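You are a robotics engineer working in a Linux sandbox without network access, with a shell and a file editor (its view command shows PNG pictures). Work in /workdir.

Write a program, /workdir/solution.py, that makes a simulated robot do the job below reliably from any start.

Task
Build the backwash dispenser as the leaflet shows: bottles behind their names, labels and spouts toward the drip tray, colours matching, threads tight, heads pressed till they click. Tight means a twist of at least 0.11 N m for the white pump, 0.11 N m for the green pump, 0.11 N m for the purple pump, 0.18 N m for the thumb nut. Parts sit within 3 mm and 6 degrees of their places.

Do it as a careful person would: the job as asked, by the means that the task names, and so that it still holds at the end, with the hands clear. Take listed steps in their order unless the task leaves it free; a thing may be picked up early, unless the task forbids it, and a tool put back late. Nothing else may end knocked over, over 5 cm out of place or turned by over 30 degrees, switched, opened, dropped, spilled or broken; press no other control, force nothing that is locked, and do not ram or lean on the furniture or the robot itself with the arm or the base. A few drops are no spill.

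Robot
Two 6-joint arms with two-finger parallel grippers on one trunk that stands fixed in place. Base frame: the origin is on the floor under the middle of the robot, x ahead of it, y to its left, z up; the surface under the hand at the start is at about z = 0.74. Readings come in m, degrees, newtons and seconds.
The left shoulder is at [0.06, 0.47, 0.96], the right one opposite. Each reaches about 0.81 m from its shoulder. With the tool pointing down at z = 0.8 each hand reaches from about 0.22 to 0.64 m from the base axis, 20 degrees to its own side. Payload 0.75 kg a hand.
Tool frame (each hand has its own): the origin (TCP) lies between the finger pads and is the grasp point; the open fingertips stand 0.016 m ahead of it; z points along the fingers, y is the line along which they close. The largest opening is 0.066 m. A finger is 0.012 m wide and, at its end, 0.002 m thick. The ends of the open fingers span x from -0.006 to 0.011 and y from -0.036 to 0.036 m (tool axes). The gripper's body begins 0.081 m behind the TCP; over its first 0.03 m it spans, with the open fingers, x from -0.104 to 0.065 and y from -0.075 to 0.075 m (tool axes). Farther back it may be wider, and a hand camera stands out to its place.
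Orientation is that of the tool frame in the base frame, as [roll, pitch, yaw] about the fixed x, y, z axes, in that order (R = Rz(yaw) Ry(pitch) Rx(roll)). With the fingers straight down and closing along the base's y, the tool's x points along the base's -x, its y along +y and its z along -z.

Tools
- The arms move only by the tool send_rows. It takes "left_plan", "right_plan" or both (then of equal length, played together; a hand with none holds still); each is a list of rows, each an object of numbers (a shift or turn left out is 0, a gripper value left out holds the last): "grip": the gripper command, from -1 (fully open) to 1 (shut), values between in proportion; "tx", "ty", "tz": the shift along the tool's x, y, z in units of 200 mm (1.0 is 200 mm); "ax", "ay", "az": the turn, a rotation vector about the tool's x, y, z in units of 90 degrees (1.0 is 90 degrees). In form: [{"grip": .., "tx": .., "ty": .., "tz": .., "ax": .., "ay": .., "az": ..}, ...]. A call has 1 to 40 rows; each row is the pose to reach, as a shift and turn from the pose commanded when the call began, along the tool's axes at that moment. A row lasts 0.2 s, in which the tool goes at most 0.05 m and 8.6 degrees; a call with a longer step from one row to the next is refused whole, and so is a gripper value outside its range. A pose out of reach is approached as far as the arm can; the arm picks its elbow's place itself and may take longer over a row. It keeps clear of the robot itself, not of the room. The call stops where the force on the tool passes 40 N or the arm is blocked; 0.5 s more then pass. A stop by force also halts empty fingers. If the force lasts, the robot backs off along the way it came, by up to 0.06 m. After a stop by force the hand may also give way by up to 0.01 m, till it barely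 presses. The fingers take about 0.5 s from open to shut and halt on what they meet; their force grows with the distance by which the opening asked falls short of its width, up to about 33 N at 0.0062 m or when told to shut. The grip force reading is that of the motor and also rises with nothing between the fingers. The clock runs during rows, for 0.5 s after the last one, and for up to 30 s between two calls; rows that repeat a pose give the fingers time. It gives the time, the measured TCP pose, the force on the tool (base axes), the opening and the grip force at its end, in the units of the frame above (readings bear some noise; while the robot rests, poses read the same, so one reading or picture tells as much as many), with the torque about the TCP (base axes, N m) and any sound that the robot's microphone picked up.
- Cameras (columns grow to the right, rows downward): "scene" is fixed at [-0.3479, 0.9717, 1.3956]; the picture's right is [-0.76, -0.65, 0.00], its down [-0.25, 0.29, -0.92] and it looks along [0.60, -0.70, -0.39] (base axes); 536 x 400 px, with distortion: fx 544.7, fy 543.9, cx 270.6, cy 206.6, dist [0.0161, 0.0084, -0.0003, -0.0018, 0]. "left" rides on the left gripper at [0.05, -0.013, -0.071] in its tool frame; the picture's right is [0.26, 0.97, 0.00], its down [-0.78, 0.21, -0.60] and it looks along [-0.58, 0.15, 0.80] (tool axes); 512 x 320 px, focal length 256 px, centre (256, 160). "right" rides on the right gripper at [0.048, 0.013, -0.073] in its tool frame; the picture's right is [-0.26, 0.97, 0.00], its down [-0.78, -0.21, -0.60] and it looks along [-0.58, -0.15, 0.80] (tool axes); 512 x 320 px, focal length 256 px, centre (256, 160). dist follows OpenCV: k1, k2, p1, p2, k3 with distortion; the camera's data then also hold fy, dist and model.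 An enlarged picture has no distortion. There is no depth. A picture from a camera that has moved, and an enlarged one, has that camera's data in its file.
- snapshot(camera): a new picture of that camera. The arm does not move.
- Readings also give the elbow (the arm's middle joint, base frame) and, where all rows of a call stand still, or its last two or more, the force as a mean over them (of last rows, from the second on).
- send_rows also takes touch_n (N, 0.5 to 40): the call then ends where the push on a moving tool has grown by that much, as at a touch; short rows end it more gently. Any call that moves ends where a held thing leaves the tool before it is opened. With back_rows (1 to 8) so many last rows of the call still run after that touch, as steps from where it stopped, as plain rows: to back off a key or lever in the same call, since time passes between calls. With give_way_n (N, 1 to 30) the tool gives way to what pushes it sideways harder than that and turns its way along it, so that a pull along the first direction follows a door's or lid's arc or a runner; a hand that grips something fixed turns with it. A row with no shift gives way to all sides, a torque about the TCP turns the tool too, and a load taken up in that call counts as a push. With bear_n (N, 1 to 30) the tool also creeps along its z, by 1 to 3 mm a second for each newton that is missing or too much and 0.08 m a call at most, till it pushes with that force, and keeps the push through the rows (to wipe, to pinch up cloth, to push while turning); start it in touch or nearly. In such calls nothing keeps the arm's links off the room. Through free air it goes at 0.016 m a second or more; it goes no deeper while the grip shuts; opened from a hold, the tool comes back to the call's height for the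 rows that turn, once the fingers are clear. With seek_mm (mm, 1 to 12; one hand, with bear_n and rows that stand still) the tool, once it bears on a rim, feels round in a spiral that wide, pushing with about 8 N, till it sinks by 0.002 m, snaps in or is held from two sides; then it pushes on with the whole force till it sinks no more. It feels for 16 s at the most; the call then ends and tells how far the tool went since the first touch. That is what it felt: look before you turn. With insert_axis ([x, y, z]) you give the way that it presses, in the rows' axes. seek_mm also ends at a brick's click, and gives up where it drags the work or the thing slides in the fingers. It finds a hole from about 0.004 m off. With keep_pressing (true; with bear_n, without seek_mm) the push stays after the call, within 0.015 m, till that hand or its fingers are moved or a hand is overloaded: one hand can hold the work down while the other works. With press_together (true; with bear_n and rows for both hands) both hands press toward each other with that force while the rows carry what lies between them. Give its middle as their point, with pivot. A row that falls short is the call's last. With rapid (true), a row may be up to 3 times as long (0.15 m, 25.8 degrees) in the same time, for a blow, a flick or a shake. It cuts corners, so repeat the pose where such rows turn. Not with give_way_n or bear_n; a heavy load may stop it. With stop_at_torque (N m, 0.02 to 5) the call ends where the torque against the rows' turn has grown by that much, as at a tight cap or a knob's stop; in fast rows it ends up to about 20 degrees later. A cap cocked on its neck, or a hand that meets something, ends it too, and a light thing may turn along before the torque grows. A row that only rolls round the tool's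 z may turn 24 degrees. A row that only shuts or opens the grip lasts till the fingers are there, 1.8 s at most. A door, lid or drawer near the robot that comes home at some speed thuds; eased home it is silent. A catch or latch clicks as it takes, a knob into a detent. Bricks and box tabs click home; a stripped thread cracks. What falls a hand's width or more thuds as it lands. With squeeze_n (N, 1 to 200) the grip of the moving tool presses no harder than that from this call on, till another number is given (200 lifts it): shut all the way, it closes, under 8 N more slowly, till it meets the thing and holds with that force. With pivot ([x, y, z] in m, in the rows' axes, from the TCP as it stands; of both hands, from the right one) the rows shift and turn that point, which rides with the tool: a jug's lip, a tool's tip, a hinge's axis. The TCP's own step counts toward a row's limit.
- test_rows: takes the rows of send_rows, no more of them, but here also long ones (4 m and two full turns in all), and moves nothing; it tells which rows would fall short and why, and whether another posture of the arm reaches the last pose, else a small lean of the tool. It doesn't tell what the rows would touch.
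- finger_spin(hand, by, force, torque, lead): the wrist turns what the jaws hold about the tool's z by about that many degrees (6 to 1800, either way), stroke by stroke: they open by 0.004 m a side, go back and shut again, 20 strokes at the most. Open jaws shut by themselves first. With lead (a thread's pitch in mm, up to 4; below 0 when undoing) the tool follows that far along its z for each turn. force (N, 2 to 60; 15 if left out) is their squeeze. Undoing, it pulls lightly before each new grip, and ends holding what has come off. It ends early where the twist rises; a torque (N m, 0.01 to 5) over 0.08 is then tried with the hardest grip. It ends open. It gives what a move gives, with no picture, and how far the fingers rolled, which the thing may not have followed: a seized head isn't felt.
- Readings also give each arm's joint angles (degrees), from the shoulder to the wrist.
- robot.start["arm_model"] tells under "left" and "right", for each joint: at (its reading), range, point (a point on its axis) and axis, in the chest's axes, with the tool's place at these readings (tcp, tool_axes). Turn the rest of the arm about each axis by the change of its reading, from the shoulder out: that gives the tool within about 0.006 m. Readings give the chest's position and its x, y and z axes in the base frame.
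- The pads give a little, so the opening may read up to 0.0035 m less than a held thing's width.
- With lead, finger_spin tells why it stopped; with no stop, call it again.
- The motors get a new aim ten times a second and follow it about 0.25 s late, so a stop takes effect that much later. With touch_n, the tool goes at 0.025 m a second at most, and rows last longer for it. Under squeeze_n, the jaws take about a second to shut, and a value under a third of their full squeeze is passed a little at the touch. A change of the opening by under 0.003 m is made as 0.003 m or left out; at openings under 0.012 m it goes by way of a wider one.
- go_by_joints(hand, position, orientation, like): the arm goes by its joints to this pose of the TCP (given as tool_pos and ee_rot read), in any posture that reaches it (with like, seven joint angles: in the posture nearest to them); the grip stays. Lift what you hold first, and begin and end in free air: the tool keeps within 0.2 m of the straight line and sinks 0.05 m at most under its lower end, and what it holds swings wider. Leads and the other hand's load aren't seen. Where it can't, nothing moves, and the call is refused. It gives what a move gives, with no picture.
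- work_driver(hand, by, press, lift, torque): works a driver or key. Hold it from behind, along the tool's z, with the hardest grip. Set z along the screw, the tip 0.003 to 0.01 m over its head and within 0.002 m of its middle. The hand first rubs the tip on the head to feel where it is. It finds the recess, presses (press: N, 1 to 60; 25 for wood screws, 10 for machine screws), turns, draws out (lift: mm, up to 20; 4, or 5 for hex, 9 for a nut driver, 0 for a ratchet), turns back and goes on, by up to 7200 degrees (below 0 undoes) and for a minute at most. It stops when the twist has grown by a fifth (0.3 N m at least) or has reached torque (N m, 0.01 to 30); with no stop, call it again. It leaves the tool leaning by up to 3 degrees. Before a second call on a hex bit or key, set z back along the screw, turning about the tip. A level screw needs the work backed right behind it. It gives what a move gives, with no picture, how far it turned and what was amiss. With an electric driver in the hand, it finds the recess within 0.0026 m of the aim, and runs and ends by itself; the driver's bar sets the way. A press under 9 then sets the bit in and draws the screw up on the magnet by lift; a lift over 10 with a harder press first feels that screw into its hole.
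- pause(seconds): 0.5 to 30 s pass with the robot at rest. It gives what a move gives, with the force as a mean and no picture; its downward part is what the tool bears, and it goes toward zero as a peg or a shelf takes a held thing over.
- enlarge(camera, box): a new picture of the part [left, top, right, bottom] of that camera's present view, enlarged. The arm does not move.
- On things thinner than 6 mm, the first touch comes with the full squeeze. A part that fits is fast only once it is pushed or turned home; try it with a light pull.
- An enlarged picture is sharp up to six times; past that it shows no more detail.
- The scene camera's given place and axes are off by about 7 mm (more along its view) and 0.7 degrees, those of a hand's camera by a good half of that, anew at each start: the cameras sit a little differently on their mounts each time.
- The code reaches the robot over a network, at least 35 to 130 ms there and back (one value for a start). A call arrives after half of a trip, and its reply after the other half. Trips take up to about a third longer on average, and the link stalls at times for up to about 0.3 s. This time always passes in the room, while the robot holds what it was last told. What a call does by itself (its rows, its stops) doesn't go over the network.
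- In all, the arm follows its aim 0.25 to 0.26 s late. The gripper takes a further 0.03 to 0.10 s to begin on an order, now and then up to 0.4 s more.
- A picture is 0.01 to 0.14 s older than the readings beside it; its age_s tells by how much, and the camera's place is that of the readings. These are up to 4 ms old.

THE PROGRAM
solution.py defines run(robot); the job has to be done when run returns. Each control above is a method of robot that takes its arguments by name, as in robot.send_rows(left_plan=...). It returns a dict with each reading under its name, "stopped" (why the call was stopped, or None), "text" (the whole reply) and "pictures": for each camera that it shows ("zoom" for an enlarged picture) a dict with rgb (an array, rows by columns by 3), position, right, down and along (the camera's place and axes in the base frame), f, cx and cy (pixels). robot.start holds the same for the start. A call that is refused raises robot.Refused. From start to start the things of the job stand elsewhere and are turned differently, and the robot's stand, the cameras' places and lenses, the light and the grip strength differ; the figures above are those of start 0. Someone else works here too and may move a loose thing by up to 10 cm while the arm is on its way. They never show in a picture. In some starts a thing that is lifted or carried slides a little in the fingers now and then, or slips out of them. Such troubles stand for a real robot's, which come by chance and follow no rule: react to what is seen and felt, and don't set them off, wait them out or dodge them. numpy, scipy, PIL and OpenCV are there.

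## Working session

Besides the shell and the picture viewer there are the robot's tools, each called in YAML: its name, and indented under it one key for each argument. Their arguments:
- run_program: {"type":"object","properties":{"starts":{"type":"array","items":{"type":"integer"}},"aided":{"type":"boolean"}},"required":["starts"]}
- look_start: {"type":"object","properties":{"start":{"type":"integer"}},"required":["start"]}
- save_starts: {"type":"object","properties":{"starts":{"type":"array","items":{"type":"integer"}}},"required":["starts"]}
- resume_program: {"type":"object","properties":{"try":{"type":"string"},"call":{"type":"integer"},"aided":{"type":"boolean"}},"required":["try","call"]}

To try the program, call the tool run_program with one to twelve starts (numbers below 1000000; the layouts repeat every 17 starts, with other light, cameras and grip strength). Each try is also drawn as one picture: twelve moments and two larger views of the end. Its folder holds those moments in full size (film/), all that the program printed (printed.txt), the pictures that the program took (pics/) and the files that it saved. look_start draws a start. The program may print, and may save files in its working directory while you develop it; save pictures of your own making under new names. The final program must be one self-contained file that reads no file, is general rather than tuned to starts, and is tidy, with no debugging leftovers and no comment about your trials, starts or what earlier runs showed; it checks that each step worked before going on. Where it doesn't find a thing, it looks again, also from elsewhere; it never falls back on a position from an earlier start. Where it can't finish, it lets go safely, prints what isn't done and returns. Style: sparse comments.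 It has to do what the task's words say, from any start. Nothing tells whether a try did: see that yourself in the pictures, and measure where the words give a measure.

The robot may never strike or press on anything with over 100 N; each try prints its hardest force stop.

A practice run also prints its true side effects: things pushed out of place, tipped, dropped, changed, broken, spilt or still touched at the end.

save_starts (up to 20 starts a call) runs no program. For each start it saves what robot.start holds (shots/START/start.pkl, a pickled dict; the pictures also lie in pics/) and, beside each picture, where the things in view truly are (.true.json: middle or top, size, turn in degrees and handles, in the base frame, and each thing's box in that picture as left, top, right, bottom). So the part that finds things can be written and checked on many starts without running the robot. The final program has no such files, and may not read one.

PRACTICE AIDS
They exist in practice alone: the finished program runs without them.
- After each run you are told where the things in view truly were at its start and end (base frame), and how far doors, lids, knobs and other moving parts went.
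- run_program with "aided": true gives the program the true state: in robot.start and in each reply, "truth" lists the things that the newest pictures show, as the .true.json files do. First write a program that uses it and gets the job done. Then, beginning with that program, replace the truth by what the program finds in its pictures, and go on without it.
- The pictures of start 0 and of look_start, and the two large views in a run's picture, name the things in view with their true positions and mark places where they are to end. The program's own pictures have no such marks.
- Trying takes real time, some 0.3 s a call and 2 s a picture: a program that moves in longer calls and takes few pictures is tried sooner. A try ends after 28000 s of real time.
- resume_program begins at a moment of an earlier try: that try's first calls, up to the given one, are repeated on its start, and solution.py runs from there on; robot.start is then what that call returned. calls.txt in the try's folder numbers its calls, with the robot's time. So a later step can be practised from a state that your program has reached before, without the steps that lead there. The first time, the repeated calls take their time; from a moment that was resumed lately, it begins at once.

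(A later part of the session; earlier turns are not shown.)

```bash
cd /workdir && cat src/j_clear.py src/i_hands.py
```

```text
# ---------------------------------------------------------------- fetching parts

SLOT = dict(white=PITCH, green=0, purple=-PITCH)
RISE = dict(tray=0.035, grid=0.04, bottle=0.06, bar=0.045, nut=0.04, pump=0.125, head=0.035)
COLLAR_Z, HEAD_Z = 122.2, 29.0


def swerve(start, goals):
    """A cost for turning a part more than it has to be."""
    turns = np.array([norm(rvec(inv(start) @ T)) for T in goals])
    return (turns - turns.min()) / 2.5


def footprint(body, T):
    """The room that a body takes up as it is lifted."""
    return [Node(shift(z=z * MM) @ T, None, body.shape) for z in range(6, 45, 6)]


def rides(part, holder):
    """Whether the part's bulk rests on the holder's foot."""
    x, y, z = apply(inv(holder.T) @ part.T, 10 * MM * EZ) / MM
    return part.kind in SMALL and abs(x) < 39 and abs(y) < 99 and z > (21 if part.kind == 'pump' else 16)


class Fetching(Handling):
    def __init__(self, robot):
        super().__init__(robot)
        self.holder_trail = []

    def place(self, part):
        """Where the part belongs."""
        y = SLOT.get(part.colour, 0)
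        if part.kind == 'nut':
            y = POST if part is self.all('nut')[0] else -POST
        x, z = dict(tray=(TRAY_X, PLATE), grid=(TRAY_X, PLATE + 4), bottle=(ROW, PLATE), bar=(ROW, BAR_Z),
                    nut=(ROW, BAR_Z + 8), pump=(ROW, COLLAR_Z), head=(ROW, COLLAR_Z + HEAD_Z))[part.kind]
        return self.stand.T @ shift(x * MM, y * MM, z * MM)

    def goals(self, part):
        step = dict(bottle=360, head=360, nut=10, pump=10).get(part.kind, 180)
        return [self.place(part) @ turn(EZ, yaw) for yaw in range(0, 360, step)]

    def stops(self, part, avoid, sideways=False, slack=0):
        """Free places on the table for the part, askew by about so many degrees, and what speaks against each."""
        space, lyings = Space([b for b in self.things if b is not part] + list(avoid), self.bounds), [np.eye(4)]
        if sideways or part.kind == 'pump':
            axis, tilt = part.T[:3, 2], dict(pump=86, bottle=90, bar=50).get(part.kind, 102)
            lyings = [align(axis, apply(turn(EZ, way) @ turn(EY, tilt), EZ)) @ frame(part.T) @ shift(z=-10 * MM)
                      for way in ([heading(axis)] if abs(axis[2]) < 0.7 or part.kind == 'bar' else range(0, 360, 45))]
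        poses, costs = [], []
        for x, y in itertools.product(np.arange(-0.22, 0, 0.035), np.sinh(np.arange(-7, 8) * 0.25) * 0.16):
            for yaw in range(0, 360, 30):
                lying = untwist(self.chance.normal(0, margins(0, slack))) @ lyings[self.chance.integers(len(lyings))]
                T = self.bench @ flat(x, y, 0, yaw) @ grounded(part.shape, lying)
                C = apply(T, part.shape.corners)
                base = C[part.shape.corners[:, 2] >= 0]
                if self.inland(base).min() > 0.015 and C[:, 0].min() > 0.21:
                    room = space.room(part.shape, T, 0.05)[0]
                    if room > 12:
                        poses.append(T)
                        costs.append(((50 - room) / 30) ** 2 + max(0.09 - self.inland(base).min(), 0) / 0.04)
        if not poses:
            raise Trouble(f'there is no room to put the {part} down')
        return poses, np.array(costs)

    def plan(self, part, avoid=None):
        """The next move for a part; with bodies to avoid, it is one to a place on the table."""
        planner, goals, rise = Planner(self.arms, part, self.space(part)), self.goals(part), RISE[part.kind]
        toppled = part.kind != 'pump' and tilt_of(part.T) > 25
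        move = planner.direct(part.T, goals, rise, extra=swerve(part.T, goals)) if avoid is None and not toppled else None
        if not move or move.cost > 5:
            stops, costs = self.stops(part, avoid or ())
            limit = move.cost - 2.5 if move else np.inf
            move = planner.relay(part.T, stops, costs + swerve(part.T, stops), goals, rise, limit) or move
            if toppled and not move and part.kind not in ('tray', 'grid'):
                lying, costs = self.stops(part, avoid or (), True)
                falls_flat = part.kind == 'bar'
                move = planner.relay(part.T, lying, costs, (lying if falls_flat else stops)[::5], 0.04)
        return move

    def access(self, part, without=(), extra=()):
        bodies = [b for b in self.things if b is not part and b not in without] + list(extra)
        return Planner(self.arms, part, Space(bodies, self.bounds)).easiest([part.T])

    def in_the_way(self, part, spare):
        """The loose things that keep the hand from the part, and the room that it needs."""
        near = [b for b in self.loose() if b not in (part, spare) and norm(b.middle - part.middle) < 0.28]
        above = [b for b in near if b.kind == 'pump' and part.kind != 'holder'
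                 and max(overlap(b, f) for f in footprint(part, part.T)) > 0]
        least, hand = self.access(part, near)
        if not hand:
            raise Trouble(f'the {part} is out of reach')
        if self.access(part, above)[0] < least + 4:
            near = above
        for b in sorted(near, key=lambda b: -b.shape.radius):
            bearable = max(least + 2, 7) if b.kind == 'holder' else least + 4
            if b not in above and self.access(part, [c for c in near if c is not b])[0] < bearable:
                near = [c for c in near if c is not b]
        hand = self.access(part, near)[1]
        return near, [Node(shift(z=-z) @ hand.T, None, hand.shape) for z in (0, 0.02)]

    def uncover(self, part, avoid=(), depth=0, spare=None):
        blockers, room = self.in_the_way(part, spare) if depth < 3 else ([], [])
        for b in sorted(blockers, key=lambda b: b.kind == 'holder'):
            if b.kind == 'holder':
                self.shift_holder(b, part, [*avoid, *room], depth)
            else:
                self.set_aside(b, [*avoid, *room], depth + 1)

    def holder_moves(self, holder, part):
        """What the holder can sweep, sliding along its length or swinging by one end, and the things in the way."""
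        slides = [[about(r * EX, turn(EZ, side * d / r / DEG)) for d in np.arange(0.02, 0.3, 0.02)]
                  for side in pm(1) for r in np.sign(-holder.T[0, 0]) * np.array([100, 0.6, 0.3])]
        swings = [[about(y * EY, turn(EZ, side * a)) for a in range(10, 91, 10)] for side in pm(1) for y in pm(0.04)]
        others = [b for b in self.things if b not in (holder, part) and not rides(b, holder)]
        for way, pushes in zip(slides + swings, [False] * 6 + [not rides(part, holder)] * 4):
            swept = []
            for T in way:
                swept = swept + [Node(holder.T @ T, None, holder.shape)]
                hit = [b for b in others if max(overlap(b, s) for s in swept) > -8]
                if (any(b.kind not in SMALL or b.parent for b in hit) or self.inland(swept[-1].p) < 0.065
                        or pushes and overlap(part, swept[-1]) > max(overlap(part, holder), -3) + 1):
                    break
                yield swept, hit

    def shift_holder(self, holder, part, avoid, depth):
        """Moves the holder till the part can be reached."""
        planner, best, home = Planner(self.arms, holder, self.space(*self.loose())), (np.inf,), part.T
        riders = [b for b in self.loose() if rides(b, holder)]
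        for swept, hit in list(self.holder_moves(holder, part)):
            motion = swept[-1].T @ inv(holder.T)
            part.T = motion @ home if part in riders else home
            cost = self.access(part, self.loose(), swept[-2:])[0] + 1.5 * len(hit) + 0.1 * len(swept)
            part.T = home
            if cost < best[0]:
                move = planner.along([holder.T] + [s.T for s in swept])
                cost += 0.3 * (move.cost if move else 12 + planner.easiest([swept[-1].T], 0)[0])
            best = min(best, (cost, swept, hit, motion), key=lambda b: b[0])
        if best[0] == np.inf:
            raise Trouble(f'the holder cannot be got away from the {part}')
        _, swept, hit, motion = best
        for b in hit:
            if self.access(b, [c for c in self.loose() if c is not holder])[0] < 20:
                self.set_aside(b, [*avoid, *swept], depth + 1)
        self.uncover(holder, [*avoid, *swept], depth + 1, part)
        touched = [b for b in self.loose() if b is not holder and max(overlap(b, s) for s in swept) > -10]
        self.holder_trail.append(holder.T)
        self.rough.update(touched)
        self.drag(holder, swept[-1].T)
        for b in riders:
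            b.T = motion @ b.T
        for b in touched:
            self.inspect(b)

    def drag(self, holder, goal):
        for _ in range(6):
            goal = min((goal, goal @ turn(EZ, 180)), key=lambda T: abs(yaw_of(inv(T) @ holder.T)))
            if norm(holder.p - goal[:3, 3]) < 0.018 and abs(yaw_of(inv(goal) @ holder.T)) < 8:
                return
            planner = Planner(self.arms, holder, self.space(holder))
            moves = [(planner.along([glide(holder.T, goal, share * k / 6) for k in range(7)]), share)
                     for share in (1, 0.75, 0.5, 0.3)]
            move = min(moves, key=lambda m: m[0].cost - 25 * m[1] if m[0] else np.inf)[0]
            if not move:
                break
            if self.take(holder, move):
                *via, target = [self.carrying(move.arm, glide(holder.T, move.goal, k / 6)) for k in range(1, 7)]
                self.haul(move.arm, target, via)
                self.withdraw(move.arm, self.release(move.arm))
                holder.T = flat(*holder.p[:2], TABLE, yaw_of(holder.T))
            self.inspect(holder)
        raise Trouble('the holder does not go where it should')

    def draw_in(self, bottle):
        """Drags a bottle that has fallen out of reach nearer."""
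        planner, best = Planner(self.arms, bottle, self.space(bottle)), (np.inf, None)
        raised, lower = shift(z=TABLE + 0.08 - bottle.p[2]) @ bottle.T, shift(z=-0.025)
        for bearing, length in itertools.product(range(-60, 61, 15), (0.05, 0.08)):
            step = apply(turn(EZ, bearing), -length * EX)
            way = [shift(*share * step) @ raised for share in (0, 0.5, 1)]
            if min(planner.space.room(bottle.shape, T)[0] for T in way) > 5 and (move := planner.along([bottle.T] + way)):
                cost = move.cost + min(planner.easiest([lower @ move.goal])[0], 40) + 100 * step[0]
                best = min(best, (cost, move), key=lambda b: b[0])
        move = best[1]
        if move and self.take(bottle, move):
            *via, end = [T @ move.grasp for T in (raised, move.goal, lower @ move.goal)]
            move.arm.slide(end, 0.12, via, free=False)
            self.withdraw(move.arm, self.release(move.arm))
            self.lose(bottle)
            self.regain()
            self.inspect(bottle)

    def fetch(self, part, avoid=None, depth=0):
        """Lifts the part for its next move, which it returns."""
        for _ in range(5):
            self.regain()
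            if part in self.rough or part.fallen:
                self.inspect(part)
            if part.kind == 'bottle' and tilt_of(part.T) > 45 and self.access(part, self.loose())[0] > 20:
                self.draw_in(part)
            if part.kind == 'bottle' and tilt_of(part.T) < 25 and not self.seek_label(part):
                part.T, part.faces, avoid = part.T @ turn(EZ, 90 * min(part.faces)), {0, 1, 2, 3}, avoid or ()
            self.uncover(part, avoid or (), depth)
            move = self.plan(part, avoid)
            if move and self.take(part, move):
                self.lift(move.arm, max(self.depth_in_seat(part), 0.05))
                return move
            self.rough.add(part)
        raise Trouble(f'the {part} cannot be picked up')

    def depth_in_seat(self, part):
        """How far the part has to rise to be clear of its seat."""
        d = part.p - self.place(part)[:3, 3]
        return max(RISE[part.kind] - d[2], 0) if norm(d[:2]) < 0.03 else 0

    def carry(self, arm, goal, grasp, rise, choice):
        """Takes the held part to some height over the goal, or over another of a choice if it has slid in the fingers."""
        for attempt in range(3):
            if goal is None or (np.abs(twist(grasp @ arm.load)) > margins(6, 6)).any():
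                goals, costs = choice()
                planner, ease = Planner(self.arms, arm.held, self.space(arm.held)), shift(z=5 * MM)
                cost, hand = planner.easiest(ease @ goals, rise - 5 * MM, costs + swerve(arm.held.T, goals))
                if cost > 40:
                    return None
                goal, grasp = inv(ease) @ hand.T @ arm.load, inv(arm.load)
            elif attempt:
                break
            self.go(arm, arm.joints(self.carrying(arm, shift(z=rise) @ goal)), 0.7)
            self.measure(arm)
        return goal

    def lay_down(self, arm, goal=None, grasp=None, avoid=()):
        part = arm.held
        lying = tilt_of(part.T if goal is None else goal) > 40 and part.kind not in ('tray', 'grid')
        for sideways, slack in (lying, 0), (lying, 0), (not lying and part.kind in SMALL, 0), (lying, 8), (lying, 20):
            goal = self.carry(arm, goal, grasp, 0.04, lambda: self.stops(part, avoid, sideways, slack))
            if goal is not None:
                self.put_down(arm, goal)
                if slack:
                    part.fallen = True
                    self.lose(part)
                    self.regain()
                return
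        raise Trouble(f'the {part} cannot be put down')

    def set_aside(self, part, avoid, depth=0):
        move = self.fetch(part, avoid, depth)
        self.lay_down(move.arm, move.goal, move.grasp, avoid)

    def bring(self, part):
        """Gets the part over its seat; gives the arm that holds it and its goal."""
        for _ in range(6):
            move = self.fetch(part)
            if not move.then:
                move.goal = self.carry(move.arm, move.goal, move.grasp, RISE[part.kind], lambda: (self.goals(part), 0))
                if move.goal is not None:
                    return move.arm, move.goal
            self.lay_down(move.arm, move.goal, move.grasp)
        raise Trouble(f'no grasp takes the {part} to its place')


# ---------------------------------------------------------------- picking up and putting down

IN_GRIP = spread((2.5, 0.7, 2.5), (2, 5, 2))


def merit(score, fit, part, start):
    """Ranks fits by the edges that they explain, less a little for moving the part."""
    moved = norm(apply(part.T, part.shape.corners) - apply(start, part.shape.corners)).max()
    return (score - 0.5 - 0.3 * np.sqrt(moved)) * np.sqrt(fit.seen.get(part, 0))


class Handling(World):
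    def track(self, arm, part, reach):
        """Measures a part that lies close before the hand."""
        wide, others, home, hand, found = arm.picture(), self.bodies(part), part.T, arm.hand.rel, []
        level = [T for _, T in search(wide, part, [home], reach, others, 1.2, 2)]
        for T in [home] + level + sweep([wide], part, [home], lattice(reach, reach, 6), others, 3):
            sag = shift(z=(home - T)[2, 3])
            part.T, arm.hand.rel = sag @ T, sag @ hand
            for span in (4, 2):
                fit = Fit([wide], [part], {part: looseness(part), arm.hand: spread((1, 1, 2.5), 0.25)}, others, span,
                          {arm.hand: hand})
            X = apply(part.T, part.shape.spots)
            score = fit.score(part) - np.mean((wide.at(wide.tints, X) == BARE) & wide.shows(X, others))
            found.append((merit(score, fit, part, home), score, part.T, arm.hand.rel))
            arm.hand.rel = hand
        _, score, *best = max(found, key=lambda f: f[0])
        self.note = score, fit.seen.get(part, 0), twist(inv(home) @ best[0]), twist(inv(hand) @ best[1])
        part.T, arm.hand.rel = best if score > 0.55 else (home, hand)
        arm.trust_sight()
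        return score > 0.55

    def way_out(self, arm, part, T, gap):
        """The shift that takes the hand from T to free air, or else to where it is least cramped."""
        end = self.space(part).way_out(arm, T, gap)[1]
        if end is not None:
            return end[:3, 3] - T[:3, 3]
        inward = unit((arm.shoulder - T[:3, 3]) * (1, 1, 0))
        return self.space(arm=arm).roomiest(arm, T, gap, 20, [
            length * unit(up * EZ + back * inward - T[:3, 2])
            for length, up, back in itertools.product((0.05, 0.035, 0.02), (0, 1, 5), (0, 0.5, 1.5, 4))])

    def take(self, part, move):
        """Closes the hand on the part; tells whether the part was there."""
        arm = move.arm
        back = self.way_out(arm, part, part.T @ move.grasp, move.gap)
        self.go(arm, arm.joints(shift(*back) @ part.T @ move.grasp))
        if not self.track(arm, part, 12):
            return False
        arm.slide(shift(*0.45 * back) @ part.T @ move.grasp, gap=move.gap, rest=1)
        if self.track(arm, part, 4):
            arm.slide(part.T @ move.grasp, 0.15)
            arm.settle(part.T @ move.grasp, margins(1.5, 2), tries=3)
            arm.grip(0)
            if abs(arm.gap + 1 - move.width) < 3.5:
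                aside = apply(inv(arm.hand.T) @ part.T @ move.grasp, (PAD * MM, 0, 8 * MM))[1]
                part.T = shift(*-aside * arm.hand.T[:3, 1]) @ part.T
                self.hold(arm, part)
                return True
            arm.grip(move.gap)
        arm.slide(shift(*back) @ part.T @ move.grasp)
        arm.grip(WIDEST)
        return False

    def hold(self, arm, part):
        arm.pinch.rel = shift(PAD * MM, 0, 8 * MM)
        part.attach(arm.pinch)
        arm.held, arm.width = part, arm.gap
        arm.origin = None if part.fallen else part.T, inv(arm.load)

    def lift(self, arm, height):
        """Raises the part; a bottle that lay on its side swings down in the fingers meanwhile."""
        for step in 5 * [0.026] if arm.held.kind == 'bottle' and tilt_of(arm.held.T) > 45 else [height]:
            slants = [(0, 0), *itertools.product(() if self.depth_in_seat(arm.held) else (0.3, 0.7), range(0, 360, 45))]
            shifts = [step * apply(turn(EZ, way), (slant, 0, 1)) for slant, way in slants]
            arm.slide(shift(*self.space(arm=arm).roomiest(arm, arm.hand.T, int(arm.gap), 3, shifts)) @ arm.hand.T, 0.2)
            self.measure(arm)

    def best_fit(self, pics, part, node, cov, poses):
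        """Fits the part, by moving the node, from where it is and from other poses; keeps the best and gives its score."""
        home, start, others, found = node.rel, part.T, self.bodies(part), []
        carrier = inv(start) @ node.T
        for T in [start] + poses:
            node.T = T @ carrier
            fit = Fit(pics, [part], {node: cov}, others, 3)
            score = fit.score(part) if fit.seen.get(part, 0) > min(200 * part.shape.radius, 14) else 0
            found.append((merit(score + 0.04 * (T is start), fit, part, start), score, node.rel))
        _, score, best = max(found, key=lambda f: f[0])
        self.note = fit.seen.get(part, 0), twist(inv(home) @ best), np.sqrt(np.diag(fit.cov(node)))
        node.rel = best if score > 0.55 else home
        return score

    def measure(self, arm, pics=None):
        """Finds how the part sits in the fingers, in which it may slide and pivot."""
        pics, part, P = pics or [arm.picture()], arm.held, arm.pinch.T
        poses = [P @ turn(EY, a) @ part.rel for a in 6 * np.sinh(np.arange(-13, 14) / 5)]
        poses += [part.T @ turn(EZ, a) for a in range(-28, 29, 4) if part.kind in ('head', 'bottle')]
        shifts = apply(frame(P), lattice(12, 0, 12))
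        return self.best_fit(pics, part, arm.pinch, IN_GRIP, sweep(pics, part, poses, shifts, self.bodies(part)))

    def carrying(self, arm, T):
        """The hand's pose that has its part at T."""
        return T @ inv(arm.held.T) @ arm.hand.T

    def release(self, arm, onto=None):
        part, arm.held = arm.held, None
        part.attach(onto)
        arm.grip(arm.width + 1 + LET_GO, rows=2)
        return part

    def withdraw(self, arm, part):
        arm.slide(shift(*self.way_out(arm, part, arm.hand.T, int(arm.gap))) @ arm.hand.T, 0.3)
        arm.grip(WIDEST)

    def put_down(self, arm, goal):
        H = self.carrying(arm, goal)
        H[2, 3] += max(TABLE - apply(H, arm.fingers.shape.corners)[:, 2].min(), 0)
        arm.slide(shift(z=8 * MM) @ H)
        arm.slide(shift(z=-4 * MM) @ H, 0.08, free=False)
        part = self.release(arm)
        part.T = shift(z=goal[2, 3] - part.p[2]) @ part.T
        part.fallen = part.kind != 'pump' and bool(tilt_of(goal) > 45) or part.fallen and part.kind == 'nut'
        if tilt_of(goal) < 45:
            part.T = flat(*part.p, yaw_of(part.T))
        self.withdraw(arm, part)

    def haul(self, arm, target, via=()):
        """Slides what the hand grips along the table, leading the arm by as much as it lags."""
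        lead = np.zeros(2)
        for _ in range(5):
            stopped, via = arm.slide(shift(*lead) @ target, 0.12, via, free=False), ()
            short = (target[:3, 3] - arm.hand.p)[:2]
            if stopped or norm(short) < 4 * MM:
                break
            lead = np.clip(lead + 0.9 * short, -0.04, 0.04)
        arm.relax()

    def find_hand(self, arm, loose=(), reach=5):
        """Fits the hand, and the loose nodes, to what its own camera shows of the dispenser."""
        wide, free = arm.picture(), {arm.hand: spread(3, 0.3), **dict(loose)}
        priors = {node: node.rel for node in free}
        for span in (reach, 2.5):
            fit = Fit([wide], self.assembly(), free, self.bodies(), span, priors)
        self.note = twist(inv(priors[arm.hand]) @ arm.hand.rel)
        arm.trust_sight()
        return fit

    def reach_for(self, arm, part, H, gap):
        """Brings the empty hand to a part of the dispenser."""
        back = self.way_out(arm, part, H, gap)
        self.go(arm, arm.joints(shift(*back) @ H))
        self.find_hand(arm, reach=9)
        arm.slide(shift(*0.45 * back) @ H, gap=gap, rest=1)
        self.find_hand(arm)
        arm.slide(H, 0.15)

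    def find_stand(self, arm):
        """Fits the hand to the dispenser from afar; where the joints disagree by much, the stand has moved."""
        wide, hand, best = arm.picture(), arm.hand.rel, (0, arm.hand.rel)
        for reach, turns in ((5, 0), (12, 1), (30, 4), (110, 12)):
            poses = [self.stand.T @ turn(EZ, 2 * k) for k in range(-turns, turns + 1)]
            for _, T in search(wide, self.stand, poses, reach, self.bodies(self.stand), 2 + reach / 40, 1 + (reach > 5)):
                arm.hand.rel = self.stand.T @ inv(T) @ hand
                for span in (6, 3):
                    fit = Fit([wide], self.assembly(), {arm.hand: spread(4, 0.6)}, self.bodies(), span)
                best = max(best, (fit.score(self.stand), arm.hand.rel), key=lambda b: b[0])
                arm.hand.rel = hand
            if best[0] > 0.75:
                break
        moved = hand @ inv(best[1]) @ self.stand.T
        self.note = best[0], twist(inv(self.stand.T) @ moved)
        if best[0] < 0.6:
            return False
        arm.hand.rel = best[1]
        ends = np.array([(0, y * MM, 0) for y in pm(POST)])
        if norm((apply(moved, ends) - apply(self.stand.T, ends))[:, :2]).max() > 6 * MM:
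            self.stand.T = flat(*moved[:2, 3], TABLE, yaw_of(moved))
            arm.hand.rel = self.stand.T @ inv(moved) @ hand
        arm.trust_sight()
        return True

    def watch(self, arm, X):
        """Brings the other arm's camera to where it shows the points X and the stand."""
        other, middle, been = self.other(arm), X.mean(0), [self.other(arm).camera.p]
        S = apply(self.stand.T @ shift(z=2 * MM), self.stand.shape.edges[::40, :3])
        weights = np.r_[np.full(len(X), 1 / len(X)), np.full(len(S), 0.7 / len(S))]

        def aside(Q, C):
            d = C[:, :3, 3] - middle
            new = np.all([norm(C[:, :3, 3] - p) > 0.08 for p in been], axis=0)
            return new * (d[:, 1] * other.side > 0.1) * np.clip(1.6 - unit(d)[:, 2], 0, 1)
        self.parked = []
        for _ in range(3):
            self.travel(other, self.vantage(other, np.r_[X, S], weights, [middle, (middle + self.stand.p) / 2],
                                            (0.3, 0.36, 0.45), self.things + [arm.fingers, arm.body], 0.33, aside)[1])
            if self.find_stand(other):
                return
            been.append(other.camera.p)
        raise Trouble('the stand is not where it was')

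    def sight(self, arm, part, seat):
        """Fits both hands, a part and what it is to sit on to both cameras' pictures."""
        other, fixed = self.other(arm), [b for b in self.assembly() if b is not part]
        X = np.r_[apply(part.T, part.shape.corners), apply(seat.T, part.shape.corners * (1.3, 1.1, 0.1))]
        wide = other.picture()
        pics = [arm.picture(), wide] + other.enlarge(wide, X, 5)
        free = {arm.hand: spread(2, 0.3), other.hand: spread(1.5, 0.3)}
        if seat.parent is not self.stand:
            free[seat.parent] = spread((0.5, 0.5, 0.05), 0.02)
        priors = {node: node.rel for node in free}
        Fit(pics, fixed, free, self.bodies(), 6)
        if arm.held:
            free[arm.pinch] = IN_GRIP
            self.measure(arm, pics)
        else:
            free[part] = spread(2, (2, 2, 0.01 if part.kind in ROUND else 2))
            turned = [seat.T @ turn(EZ, a) for a in (range(-30, 31, 3) if part.kind == 'head' else [0])]
            poses = sweep(pics, part, [part.T] + turned, lattice(6, 9, 6), self.bodies(part))
            self.best_fit(pics, part, part, free[part], [seat.T] + poses)
        fit = Fit(pics, fixed + [part], free, self.bodies(), 2, priors)
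        for each in self.arms:
            each.trust_sight()
        return fit.score(part)
```

```bash
cd /workdir && cat src/h_find.py
```

```text
# ---------------------------------------------------------------- finding things

# For each kind: the tint of its bulk, that patch's height, least width and greatest distance from the middle (mm),
# and the step and period of the turns to try.
LOOKS = dict(holder=(WOOD, 105, 18, 90, 6, 180), bottle=(AMBER, 70, 25, 45, 10, 90),
             bar=(WHITE, 22, 20, 130, 3, 180), tray=(DARK, 10, 25, 95, 4, 180), grid=(WHITE | DARK, 12, 20, 95, 4, 180),
             pump=(OWN, 20, 13, 16, 6, 360), head=(OWN, 14, 12, 12, 12, 360), nut=(BRASS, 12, 10, 14, 360, 360))
SMALL, ROUND = ('pump', 'head', 'nut'), ('pump', 'nut')
OVERTURNED = {kind: shift(z=z * MM) @ turn(EX, 180) for kind, z in dict(nut=21.6, head=31, bottle=95).items()}
GUTTER = shift(-7 * MM, 0, 40 * MM) @ turn(EY, 44) @ shift(z=-4 * MM)
LABELS = dict(white=((-0.04, 0.07), 0.055), green=((-0.29, -0.15), 0.15), purple=((0.13, 0.5), 0.22))


def grounded(shape, T):
    return shift(z=-apply(T, shape.corners)[:, 2].min()) @ T


def restings(part):
    """How a thing may lie, with its bulk over the origin."""
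    if part.kind == 'pump':
        lying = [(17, 83), (17, 91), (17, 101), (29, 76)] + part.fallen * [(19, 114), (22, 128), (26, 143)]
        return [shift(z=z * MM) @ turn(EY, tilt) @ shift(z=-10 * MM) for z, tilt in lying]
    sides = dict(bottle=[turn(EY, tilt) for tilt in (76, 90, 106)], nut=[turn(EY, tilt) for tilt in (39, 90, 180)],
                 head=[turn(EY, -19), turn(EX, 180)] + [turn(EX, 83 * k) @ turn(EZ, 13 * k) for k in (-1, 1)])
    bulk = shift(z=-part.shape.middle[2])
    return ([shift(z=z * MM) for z in ((14, 0) if part.kind == 'bar' else (0,))]
            + [grounded(part.shape, T @ bulk) for T in part.fallen * sides.get(part.kind, [])])


def lattice(*reaches):
    """Shifts of up to some mm along each axis."""
    return np.array(list(itertools.product(*[np.arange(-(r // 1.5), r // 1.5 + 1) for r in reaches]))) * 1.5 * MM


def looseness(part):
    spin = 0.01 if part.kind in ROUND else 5
    return spread(4, (5, 5, spin)) if part.kind == 'pump' or part.fallen else spread((4, 4, 0.2), (0.1, 0.1, spin))


def overlap(a, b):
    """How deep two bodies reach into each other, in mm."""
    if norm(a.middle - b.middle) > a.shape.radius + b.shape.radius + 0.01:
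        return -10.0
    return -min(u.shape.distance(apply(inv(u.T) @ v.T, v.shape.points)).min() for u, v in ((a, b), (b, a))) / MM


def silhouette(pic, bodies):
    mask = np.zeros(pic.size[::-1], np.uint8)
    for body in bodies:
        for hull in body.shape.hulls:
            X = apply(body.T, hull)
            if pic.local(X)[:, 2].max() > 0:
                cv2.fillConvexPoly(mask, cv2.convexHull(np.clip(pic.project(X), -3e4, 3e4).astype(np.int32)), 1)
    return cv2.dilate(mask, np.ones((7, 7))) > 0


class World(Bearings):
    """Knows where the things are; self.things holds those that are found."""

    def __init__(self, robot):
        super().__init__(robot)
        kinds = ['holder', 'bottle', 'bottle', 'bottle', 'tray', 'grid', 'bar', 'nut', 'nut']
        self.parts = [Part(kind, np.eye(4)) for kind in kinds]
        self.parts += [Part(kind, np.eye(4), colour) for colour in reversed(TINTS) for kind in ('pump', 'head')]
        self.names = Node(np.eye(4), self.stand, SHAPES['names'])
        self.rough = set()

    def all(self, kind, colour=None):
        return [part for part in self.parts if part.kind == kind and colour in (None, part.colour)]

    def missing(self):
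        return [part for part in self.parts if part not in self.things]

    def loose(self):
        return [part for part in self.parts if part in self.things and not part.parent]

    def assembly(self):
        return [b for b in self.things if self.stand in b.chain()]

    def solids(self, part):
        return [b for b in self.things if b is not part and b.kind not in ('leaflet', 'rest')]

    def seeds(self, arm, wide, part):
        """Places where the picture shows enough of the part's colour and no known thing accounts for it."""
        tint, height, width, reach = LOOKS[part.kind][:4]
        beneath = ['stand', 'tray', 'holder'] * (part.kind in SMALL)
        if part.fallen and not tint & DARK:
            beneath += ['stand', 'tray', 'grid', 'rest'] + ['bar'] * (part.colour != 'white')
        beneath += ['pump', 'head'] * (part.kind == 'nut')
        known = [arm.fingers] + [self.names] * (not part.fallen) + [b for b in self.things if b.kind not in beneath]
        X = wide.lift(np.dstack(np.meshgrid(*map(np.arange, wide.size))), TABLE + height * MM)
        mask = (wide.tints & (tint or TINTS[part.colour]) > 0) & ~silhouette(wide, known) & (self.inland(X) > -0.02)
        mask &= norm(X - wide.camera.p) < 0.6
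        mask = cv2.morphologyEx(mask.astype(np.uint8), cv2.MORPH_CLOSE, np.ones((5, 5)))
        thick = 2 * cv2.distanceTransform(np.pad(mask, 1), cv2.DIST_L2, 3)[1:-1, 1:-1] * wide.local(X)[..., 2] / wide.f
        merit = np.where(thick > width * MM, np.minimum(thick / (width * MM), 2.2) + thick, 0)
        if part.colour == 'white':
            merit *= np.exp(2 * wide.shades[..., 2])
        for _ in range(3):
            if merit.max() > 0:
                seed = X.reshape(-1, 3)[merit.argmax()]
                merit[norm(X - seed) < max(1.3 * reach, 25) * MM] = 0
                yield seed
        if part.fallen and wide.inside(wide.project(np.r_[part.p[:2], TABLE])):
            yield np.r_[part.p[:2], TABLE + height * MM]

    def guesses(self, wide, part, seed):
        """Poses in which the part would show at the seed."""
        step, period = LOOKS[part.kind][4:]
        for z in (0, 11, 20, 30, 114) if part.fallen else (0,):
            p = np.r_[wide.lift(wide.project(seed), seed[2] + z * MM)[:2], TABLE + z * MM]
            if not z or min(b.shape.distance(apply(inv(b.T), [p]))[0] for b in self.solids(part)) < part.shape.radius / 2:
                for T in restings(part):
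                    yaws = range(0, period, step) if abs(T[2, 2]) > 0.99 else range(0, 360, min(step, 15))
                    yield from (flat(*p, yaw) @ T for yaw in yaws)

    def coloured(self, wide, part):
        """The share of the part that shows its colours; zero if the table or another part's colour shows instead."""
        X = apply(part.T, part.shape.spots)
        shown, tints = wide.shows(X, self.bodies(part)), wide.at(wide.tints, X)
        votes = {colour: (tints & tint > 0)[shown & (part.shape.tints == OWN)].sum() for colour, tint in TINTS.items()}
        bare = (tints == BARE)[shown].sum() > (0.3 if part.kind in ('grid', *SMALL) else 0.12) * shown.sum()
        if bare or max(votes.values()) > votes.get(part.colour, 0):
            return 0
        return (tints & part.tints > 0)[shown].sum() / max(shown.sum(), 1)

    def likeness(self, wide, part, fit):
        """How far edges and colours bear a part out; zero if they, or its place, speak against it."""
        colours = self.coloured(wide, part)
        in_view = wide.shows(apply(part.T, part.shape.edges[::4, :3]), self.bodies(part)).mean()
        if fit.score(part) < 0.74 or colours < 0.35 or in_view < 0.5 or norm(part.middle - wide.camera.p) > 0.75:
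            return 0
        pushed = [b for b in self.loose() if part.fallen and (part.kind not in SMALL or b.colour != part.colour)]
        sunk = max(overlap(part, b) / (3 if b in pushed else 1) for b in self.solids(part))
        buried = (TABLE - apply(part.T, part.shape.corners)[:, 2].min()) / MM
        if sunk > 8 or buried > 20 or self.inland(part.middle) < -0.07:
            return 0
        if part.kind == 'bar' and not part.fallen:
            rests = [b for b in self.things if b.kind == 'rest']
            on_rest = all((np.abs(apply(inv(b.T), part.p)[:2]) < (0.03, 0.1)).all() for b in rests)
            if on_rest != (part.p[2] > TABLE + 7 * MM):
                return 0
        return max(fit.score(part) + 0.3 * colours - 0.015 * part.fallen * max(abs(max(sunk, buried)) - 3, 0), 0)

    def in_gutter(self, arm, wide, bar):
        """Whether the bar has fallen between the grid's handles and the bottles, whose colours it mirrors there."""
        probe, others, found = Node(self.stand.T @ GUTTER, None, bar.shape), self.bodies(bar), []
        for span in (6, 3):
            Fit([wide], self.assembly(), {arm.hand: spread(3, 0.3)}, others, span)
        for probe.T in sweep([wide], probe, [probe.T], apply(frame(probe.T), lattice(2, 120, 2)), others, 3):
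            fit = Fit([wide], [probe], {probe: spread(1, 1)}, others, 2.5)
            found.append((fit.score(probe) * (fit.seen.get(probe, 0) > 45), probe.T))
        score, T = max(found, key=lambda f: f[0])
        if score > 0.8:
            bar.T = T
        return score > 0.8

    def locate(self, arm, wide, part, poses, reach):
        """Tries the poses, each slid by up to some mm, and keeps the best if the pictures bear it out."""
        if part.kind == 'bar' and part.fallen and self.in_gutter(arm, wide, part):
            return True
        others, hand, best = self.bodies(part), arm.hand.rel, (0, 0, part.T)
        found = search(wide, part, poses, reach, others, 2 if part.kind in SMALL else 4, 3)
        found = [T for score, T in found if score > max(0.3, found[0][0] - 0.08)]
        if not found:
            return False
        pics = arm.enlarge(wide, np.vstack([apply(T, part.shape.corners) for T in found])) or [wide]
        if part.kind not in SMALL:
            step = 1.5 * MM / norm(part.shape.corners[:, :2]).max() / DEG
            poses = [about(apply(T, part.shape.middle), turn(EZ, k * step)) @ T for T in found for k in range(-4, 5)]
            found = [T for _, T in search(pics[0], part, poses, 9, others, 1.2, 4)]
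        if part.fallen and part.kind in OVERTURNED:
            found += [T @ OVERTURNED[part.kind] for T in found]
            found += [about(apply(T, part.shape.middle), turn(axis, angle)) @ T
                      for T in found for axis in (EX, EY, EZ) for angle in pm(0.2 / part.shape.radius)]
        for part.T in found:
            for span in (6, 2.5):
                fit = Fit(pics, [part], {part: looseness(part), arm.hand: spread((1, 1, 2.5), 0.3)}, others, span,
                          {arm.hand: hand})
            likeness = self.likeness(wide, part, fit)
            best = max(best, (likeness * fit.seen.get(part, 0) ** (0.15 * part.fallen), likeness, part.T), key=lambda b: b[0])
            arm.hand.rel = hand
        _, likeness, part.T = best
        if likeness:
            whole = wide.shows(apply(part.T, part.shape.spots), [arm.fingers]).all()
            near = norm(wide.camera.p - part.middle) < 0.42
            (self.rough.discard if whole and near and likeness > 1.05 else self.rough.add)(part)
        return likeness > 0

    def discover(self, arm, wide):
        failed = set()
        for part in self.missing():
            for seed in () if repr(part) in failed else self.seeds(arm, wide, part):
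                if self.locate(arm, wide, part, list(self.guesses(wide, part, seed)), LOOKS[part.kind][3]):
                    self.rough.update(b for b in self.loose() if part.fallen and overlap(part, b) > -8)
                    self.things.append(part)
                    break
            else:
                failed.add(repr(part))
        self.read_labels(wide)

    def lose(self, part):
        self.things.remove(part)
        part.attach(None)
        if part.kind == 'bottle':
            part.shape, part.colour, part.faces = SHAPES['bottle'], None, {0, 1, 2, 3}

    def survey(self, near=None):
        """Looks over the bench, from ever new places, till nothing is missing."""
        X = apply(self.bench, [(x, y, 0.015) for x in np.arange(-0.26, 0.3, 0.03) for y in np.arange(-0.6, 0.61, 0.03)])

        def around(point):
            return np.exp(-(norm((X - point)[:, :2]) / 0.13) ** 2)
        weights = np.ones(len(X)) if near is None else 0.004 + around(near)
        for view in itertools.count():
            missing = self.missing()
            if not missing or (view > 23 and missing == self.all('holder')):
                self.parts = [part for part in self.parts if part not in missing]
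                self.floor = TABLE
                return
            if view == 32:
                raise Trouble(f'cannot find: {missing}')
            self.floor = TABLE + (0.13 if any(part.shape.hi[2] > 0.1 for part in missing) else 0.06)
            if view == 3 and near is not None:
                self.rough.update(p for p in self.loose() if norm((p.middle - near)[:2]) < 0.12)
            if view in (10, 20):
                weights = np.sqrt(weights)
                for part in missing:
                    part.fallen |= view > 10 and near is not None and part.kind != 'holder'
                for part in [p for p in self.loose() if view > 10 or p in self.rough]:
                    if self.missing() and not self.recheck(part):
                        weights, self.floor = weights + around(part.middle), TABLE + 0.13
            targets = X[self.chance.choice(len(X), 9, p=weights / weights.sum())]
            views = [(self.vantage(arm, X, weights * (0.6 if arm in self.parked else 1), targets,
                                   (0.33 if view < 12 else 0.26,), self.things), arm) for arm in self.arms]
            (_, q), arm = max(views, key=lambda v: v[0][0])
            self.go(arm, q)
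            wide = arm.picture()
            self.discover(arm, wide)
            c = wide.local(X)
            seen = arm.sees(c) * np.minimum(0.33 / norm(c), 1) ** 2
            weights *= 1 - seen * np.where(hidden(arm.camera.p, X, self.things), 0.35, 0.8)

    def view(self, part):
        """Takes a wide picture from where the part shows best."""
        X = apply(part.T, part.shape.middle + 1.25 * (part.shape.points[::7] - part.shape.middle))
        X[:, 2] = np.maximum(X[:, 2], TABLE + 0.01)
        far = 0.18 + part.shape.radius * 0.8
        targets = part.middle + self.chance.normal(0, (0.02, 0.02, 0), (2, 3))

        def wish(Q, C):
            """A new place, and not from straight above, where metal glares."""
            return np.minimum(0.7 + np.abs(Q - arm.q).max(1) / 100, np.where(unit(C[:, :3, 3] - part.middle)[:, 2] > 0.93, 0.7, 1))
        views = []
        for arm in self.arms:
            views.append((self.vantage(arm, X, 0.85 if arm in self.parked else 1, targets, far * np.array([1, 1.3, 1.7]),
                                       self.solids(part), far, wish), arm))
        (_, q), arm = max(views, key=lambda v: v[0][0])
        self.go(arm, q)
        return arm, arm.picture()

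    def recheck(self, part):
        arm, wide = self.view(part)
        poses = [about(part.middle, turn(EZ, k * LOOKS[part.kind][4])) @ part.T for k in (-1, 0, 1)]
        if self.locate(arm, wide, part, poses, LOOKS[part.kind][3] * 0.6 + 20 if part in self.rough else 20):
            self.read_labels(wide)
            return True
        self.lose(part)
        self.discover(arm, wide)
        return False

    def inspect(self, part):
        """Looks closely at a part that lies on the bench, and for it if it is gone."""
        for _ in range(3):
            if part in self.things and self.recheck(part):
                return
            self.survey(part.middle)

    def regain(self):
        for part in self.missing():
            self.survey(part.middle)

    def label(self, bottle, face):
        """Points on the label if it is on this face, and the way the face looks."""
        F = bottle.T @ turn(EZ, 90 * face)
        return apply(F, np.array([(-27.5, y, z) for z in range(23, 75, 7) for y in range(-10, 11, 5)]) * MM), -F[:3, 0]

    def read_labels(self, wide):
        bottles = [bottle for bottle in self.all('bottle') if bottle in self.things]
        for bottle in bottles:
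            if bottle.shape is SHAPES['labelled']:
                continue
            probe = Node(bottle.T, None, bottle.shape)
            for span in (8, 3):
                fit = Fit([wide], [probe], {probe: spread((5, 5, 1), (0.3, 0.3, 1))}, self.bodies(bottle), span)
            for face in range(4) if fit.score(probe) > 0.6 else ():
                X, normal = self.label(probe, face)
                shown = wide.shows(X, self.bodies(bottle))
                if shown.mean() > 0.4 and unit(wide.camera.p - X.mean(0)) @ normal > 0.22:
                    shades = wide.at(wide.shades, X[shown])
                    r, b, _ = np.median(shades[shades[:, 2] >= np.median(shades[:, 2])], axis=0)
                    for colour, (hue, slack) in LABELS.items():
                        if norm(np.subtract((r, b), hue)) < slack and self.all('bottle', colour) in ([], [bottle]):
                            bottle.colour, bottle.faces, bottle.shape = colour, {face}, SHAPES['labelled']
                    sure = len(bottles) == 3 and norm(wide.camera.p - bottle.middle) < 0.4
                    if r > 0.03 and b < 0.05 and sure and len(bottle.faces) > 1:
                        bottle.faces.discard(face)
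            if len(bottle.faces) == 1:
                bottle.T, bottle.faces = bottle.T @ turn(EZ, 90 * bottle.faces.pop()), {0}
        unread = [bottle for bottle in self.all('bottle') if not bottle.colour]
        if len(unread) == 1:
            unread[0].colour, = set(LABELS) - {bottle.colour for bottle in self.all('bottle')}

    def seek_label(self, bottle):
        """Looks at the faces not yet seen; tells whether the label is known after that."""
        for face in list(bottle.faces) * 2:
            if face in bottle.faces and not (bottle.colour and len(bottle.faces) == 1):
                X, normal = self.label(bottle, face)
                targets = X.mean(0) + self.chance.normal(0, 0.04, (4, 3))
                views = [(self.vantage(arm, X, 1 / len(X), targets, (0.17, 0.22, 0.3), self.things, 0.3,
                                       lambda Q, C: np.clip(unit(C[:, :3, 3] - X.mean(0)) @ normal - 0.25, 0, 0.3)), arm)
                         for arm in self.arms]
                (gain, q), arm = max(views, key=lambda v: v[0][0])
                if gain > 0.005:
                    self.go(arm, q)
                    self.read_labels(arm.picture())
        return bottle.colour and len(bottle.faces) == 1

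    def explore(self):
        for part in self.loose():
            self.lose(part)
        self.calibrate()
        self.bench = self.stand.T
        self.bounds = self.stand.p[1] - 0.55, self.stand.p[1] + 0.7
        self.survey()
        outermost = min(apply(part.T, part.shape.corners)[:, 1].min() for part in self.parts)
        self.bounds = min(self.bounds[0], outermost - 0.13), self.bounds[1]
        for part in self.parts:
            if part in self.rough:
                self.inspect(part)
        bar, = self.all('bar')
        self.things.append(Part('rest', flat(*bar.p[:2], TABLE, yaw_of(bar.T))))
```

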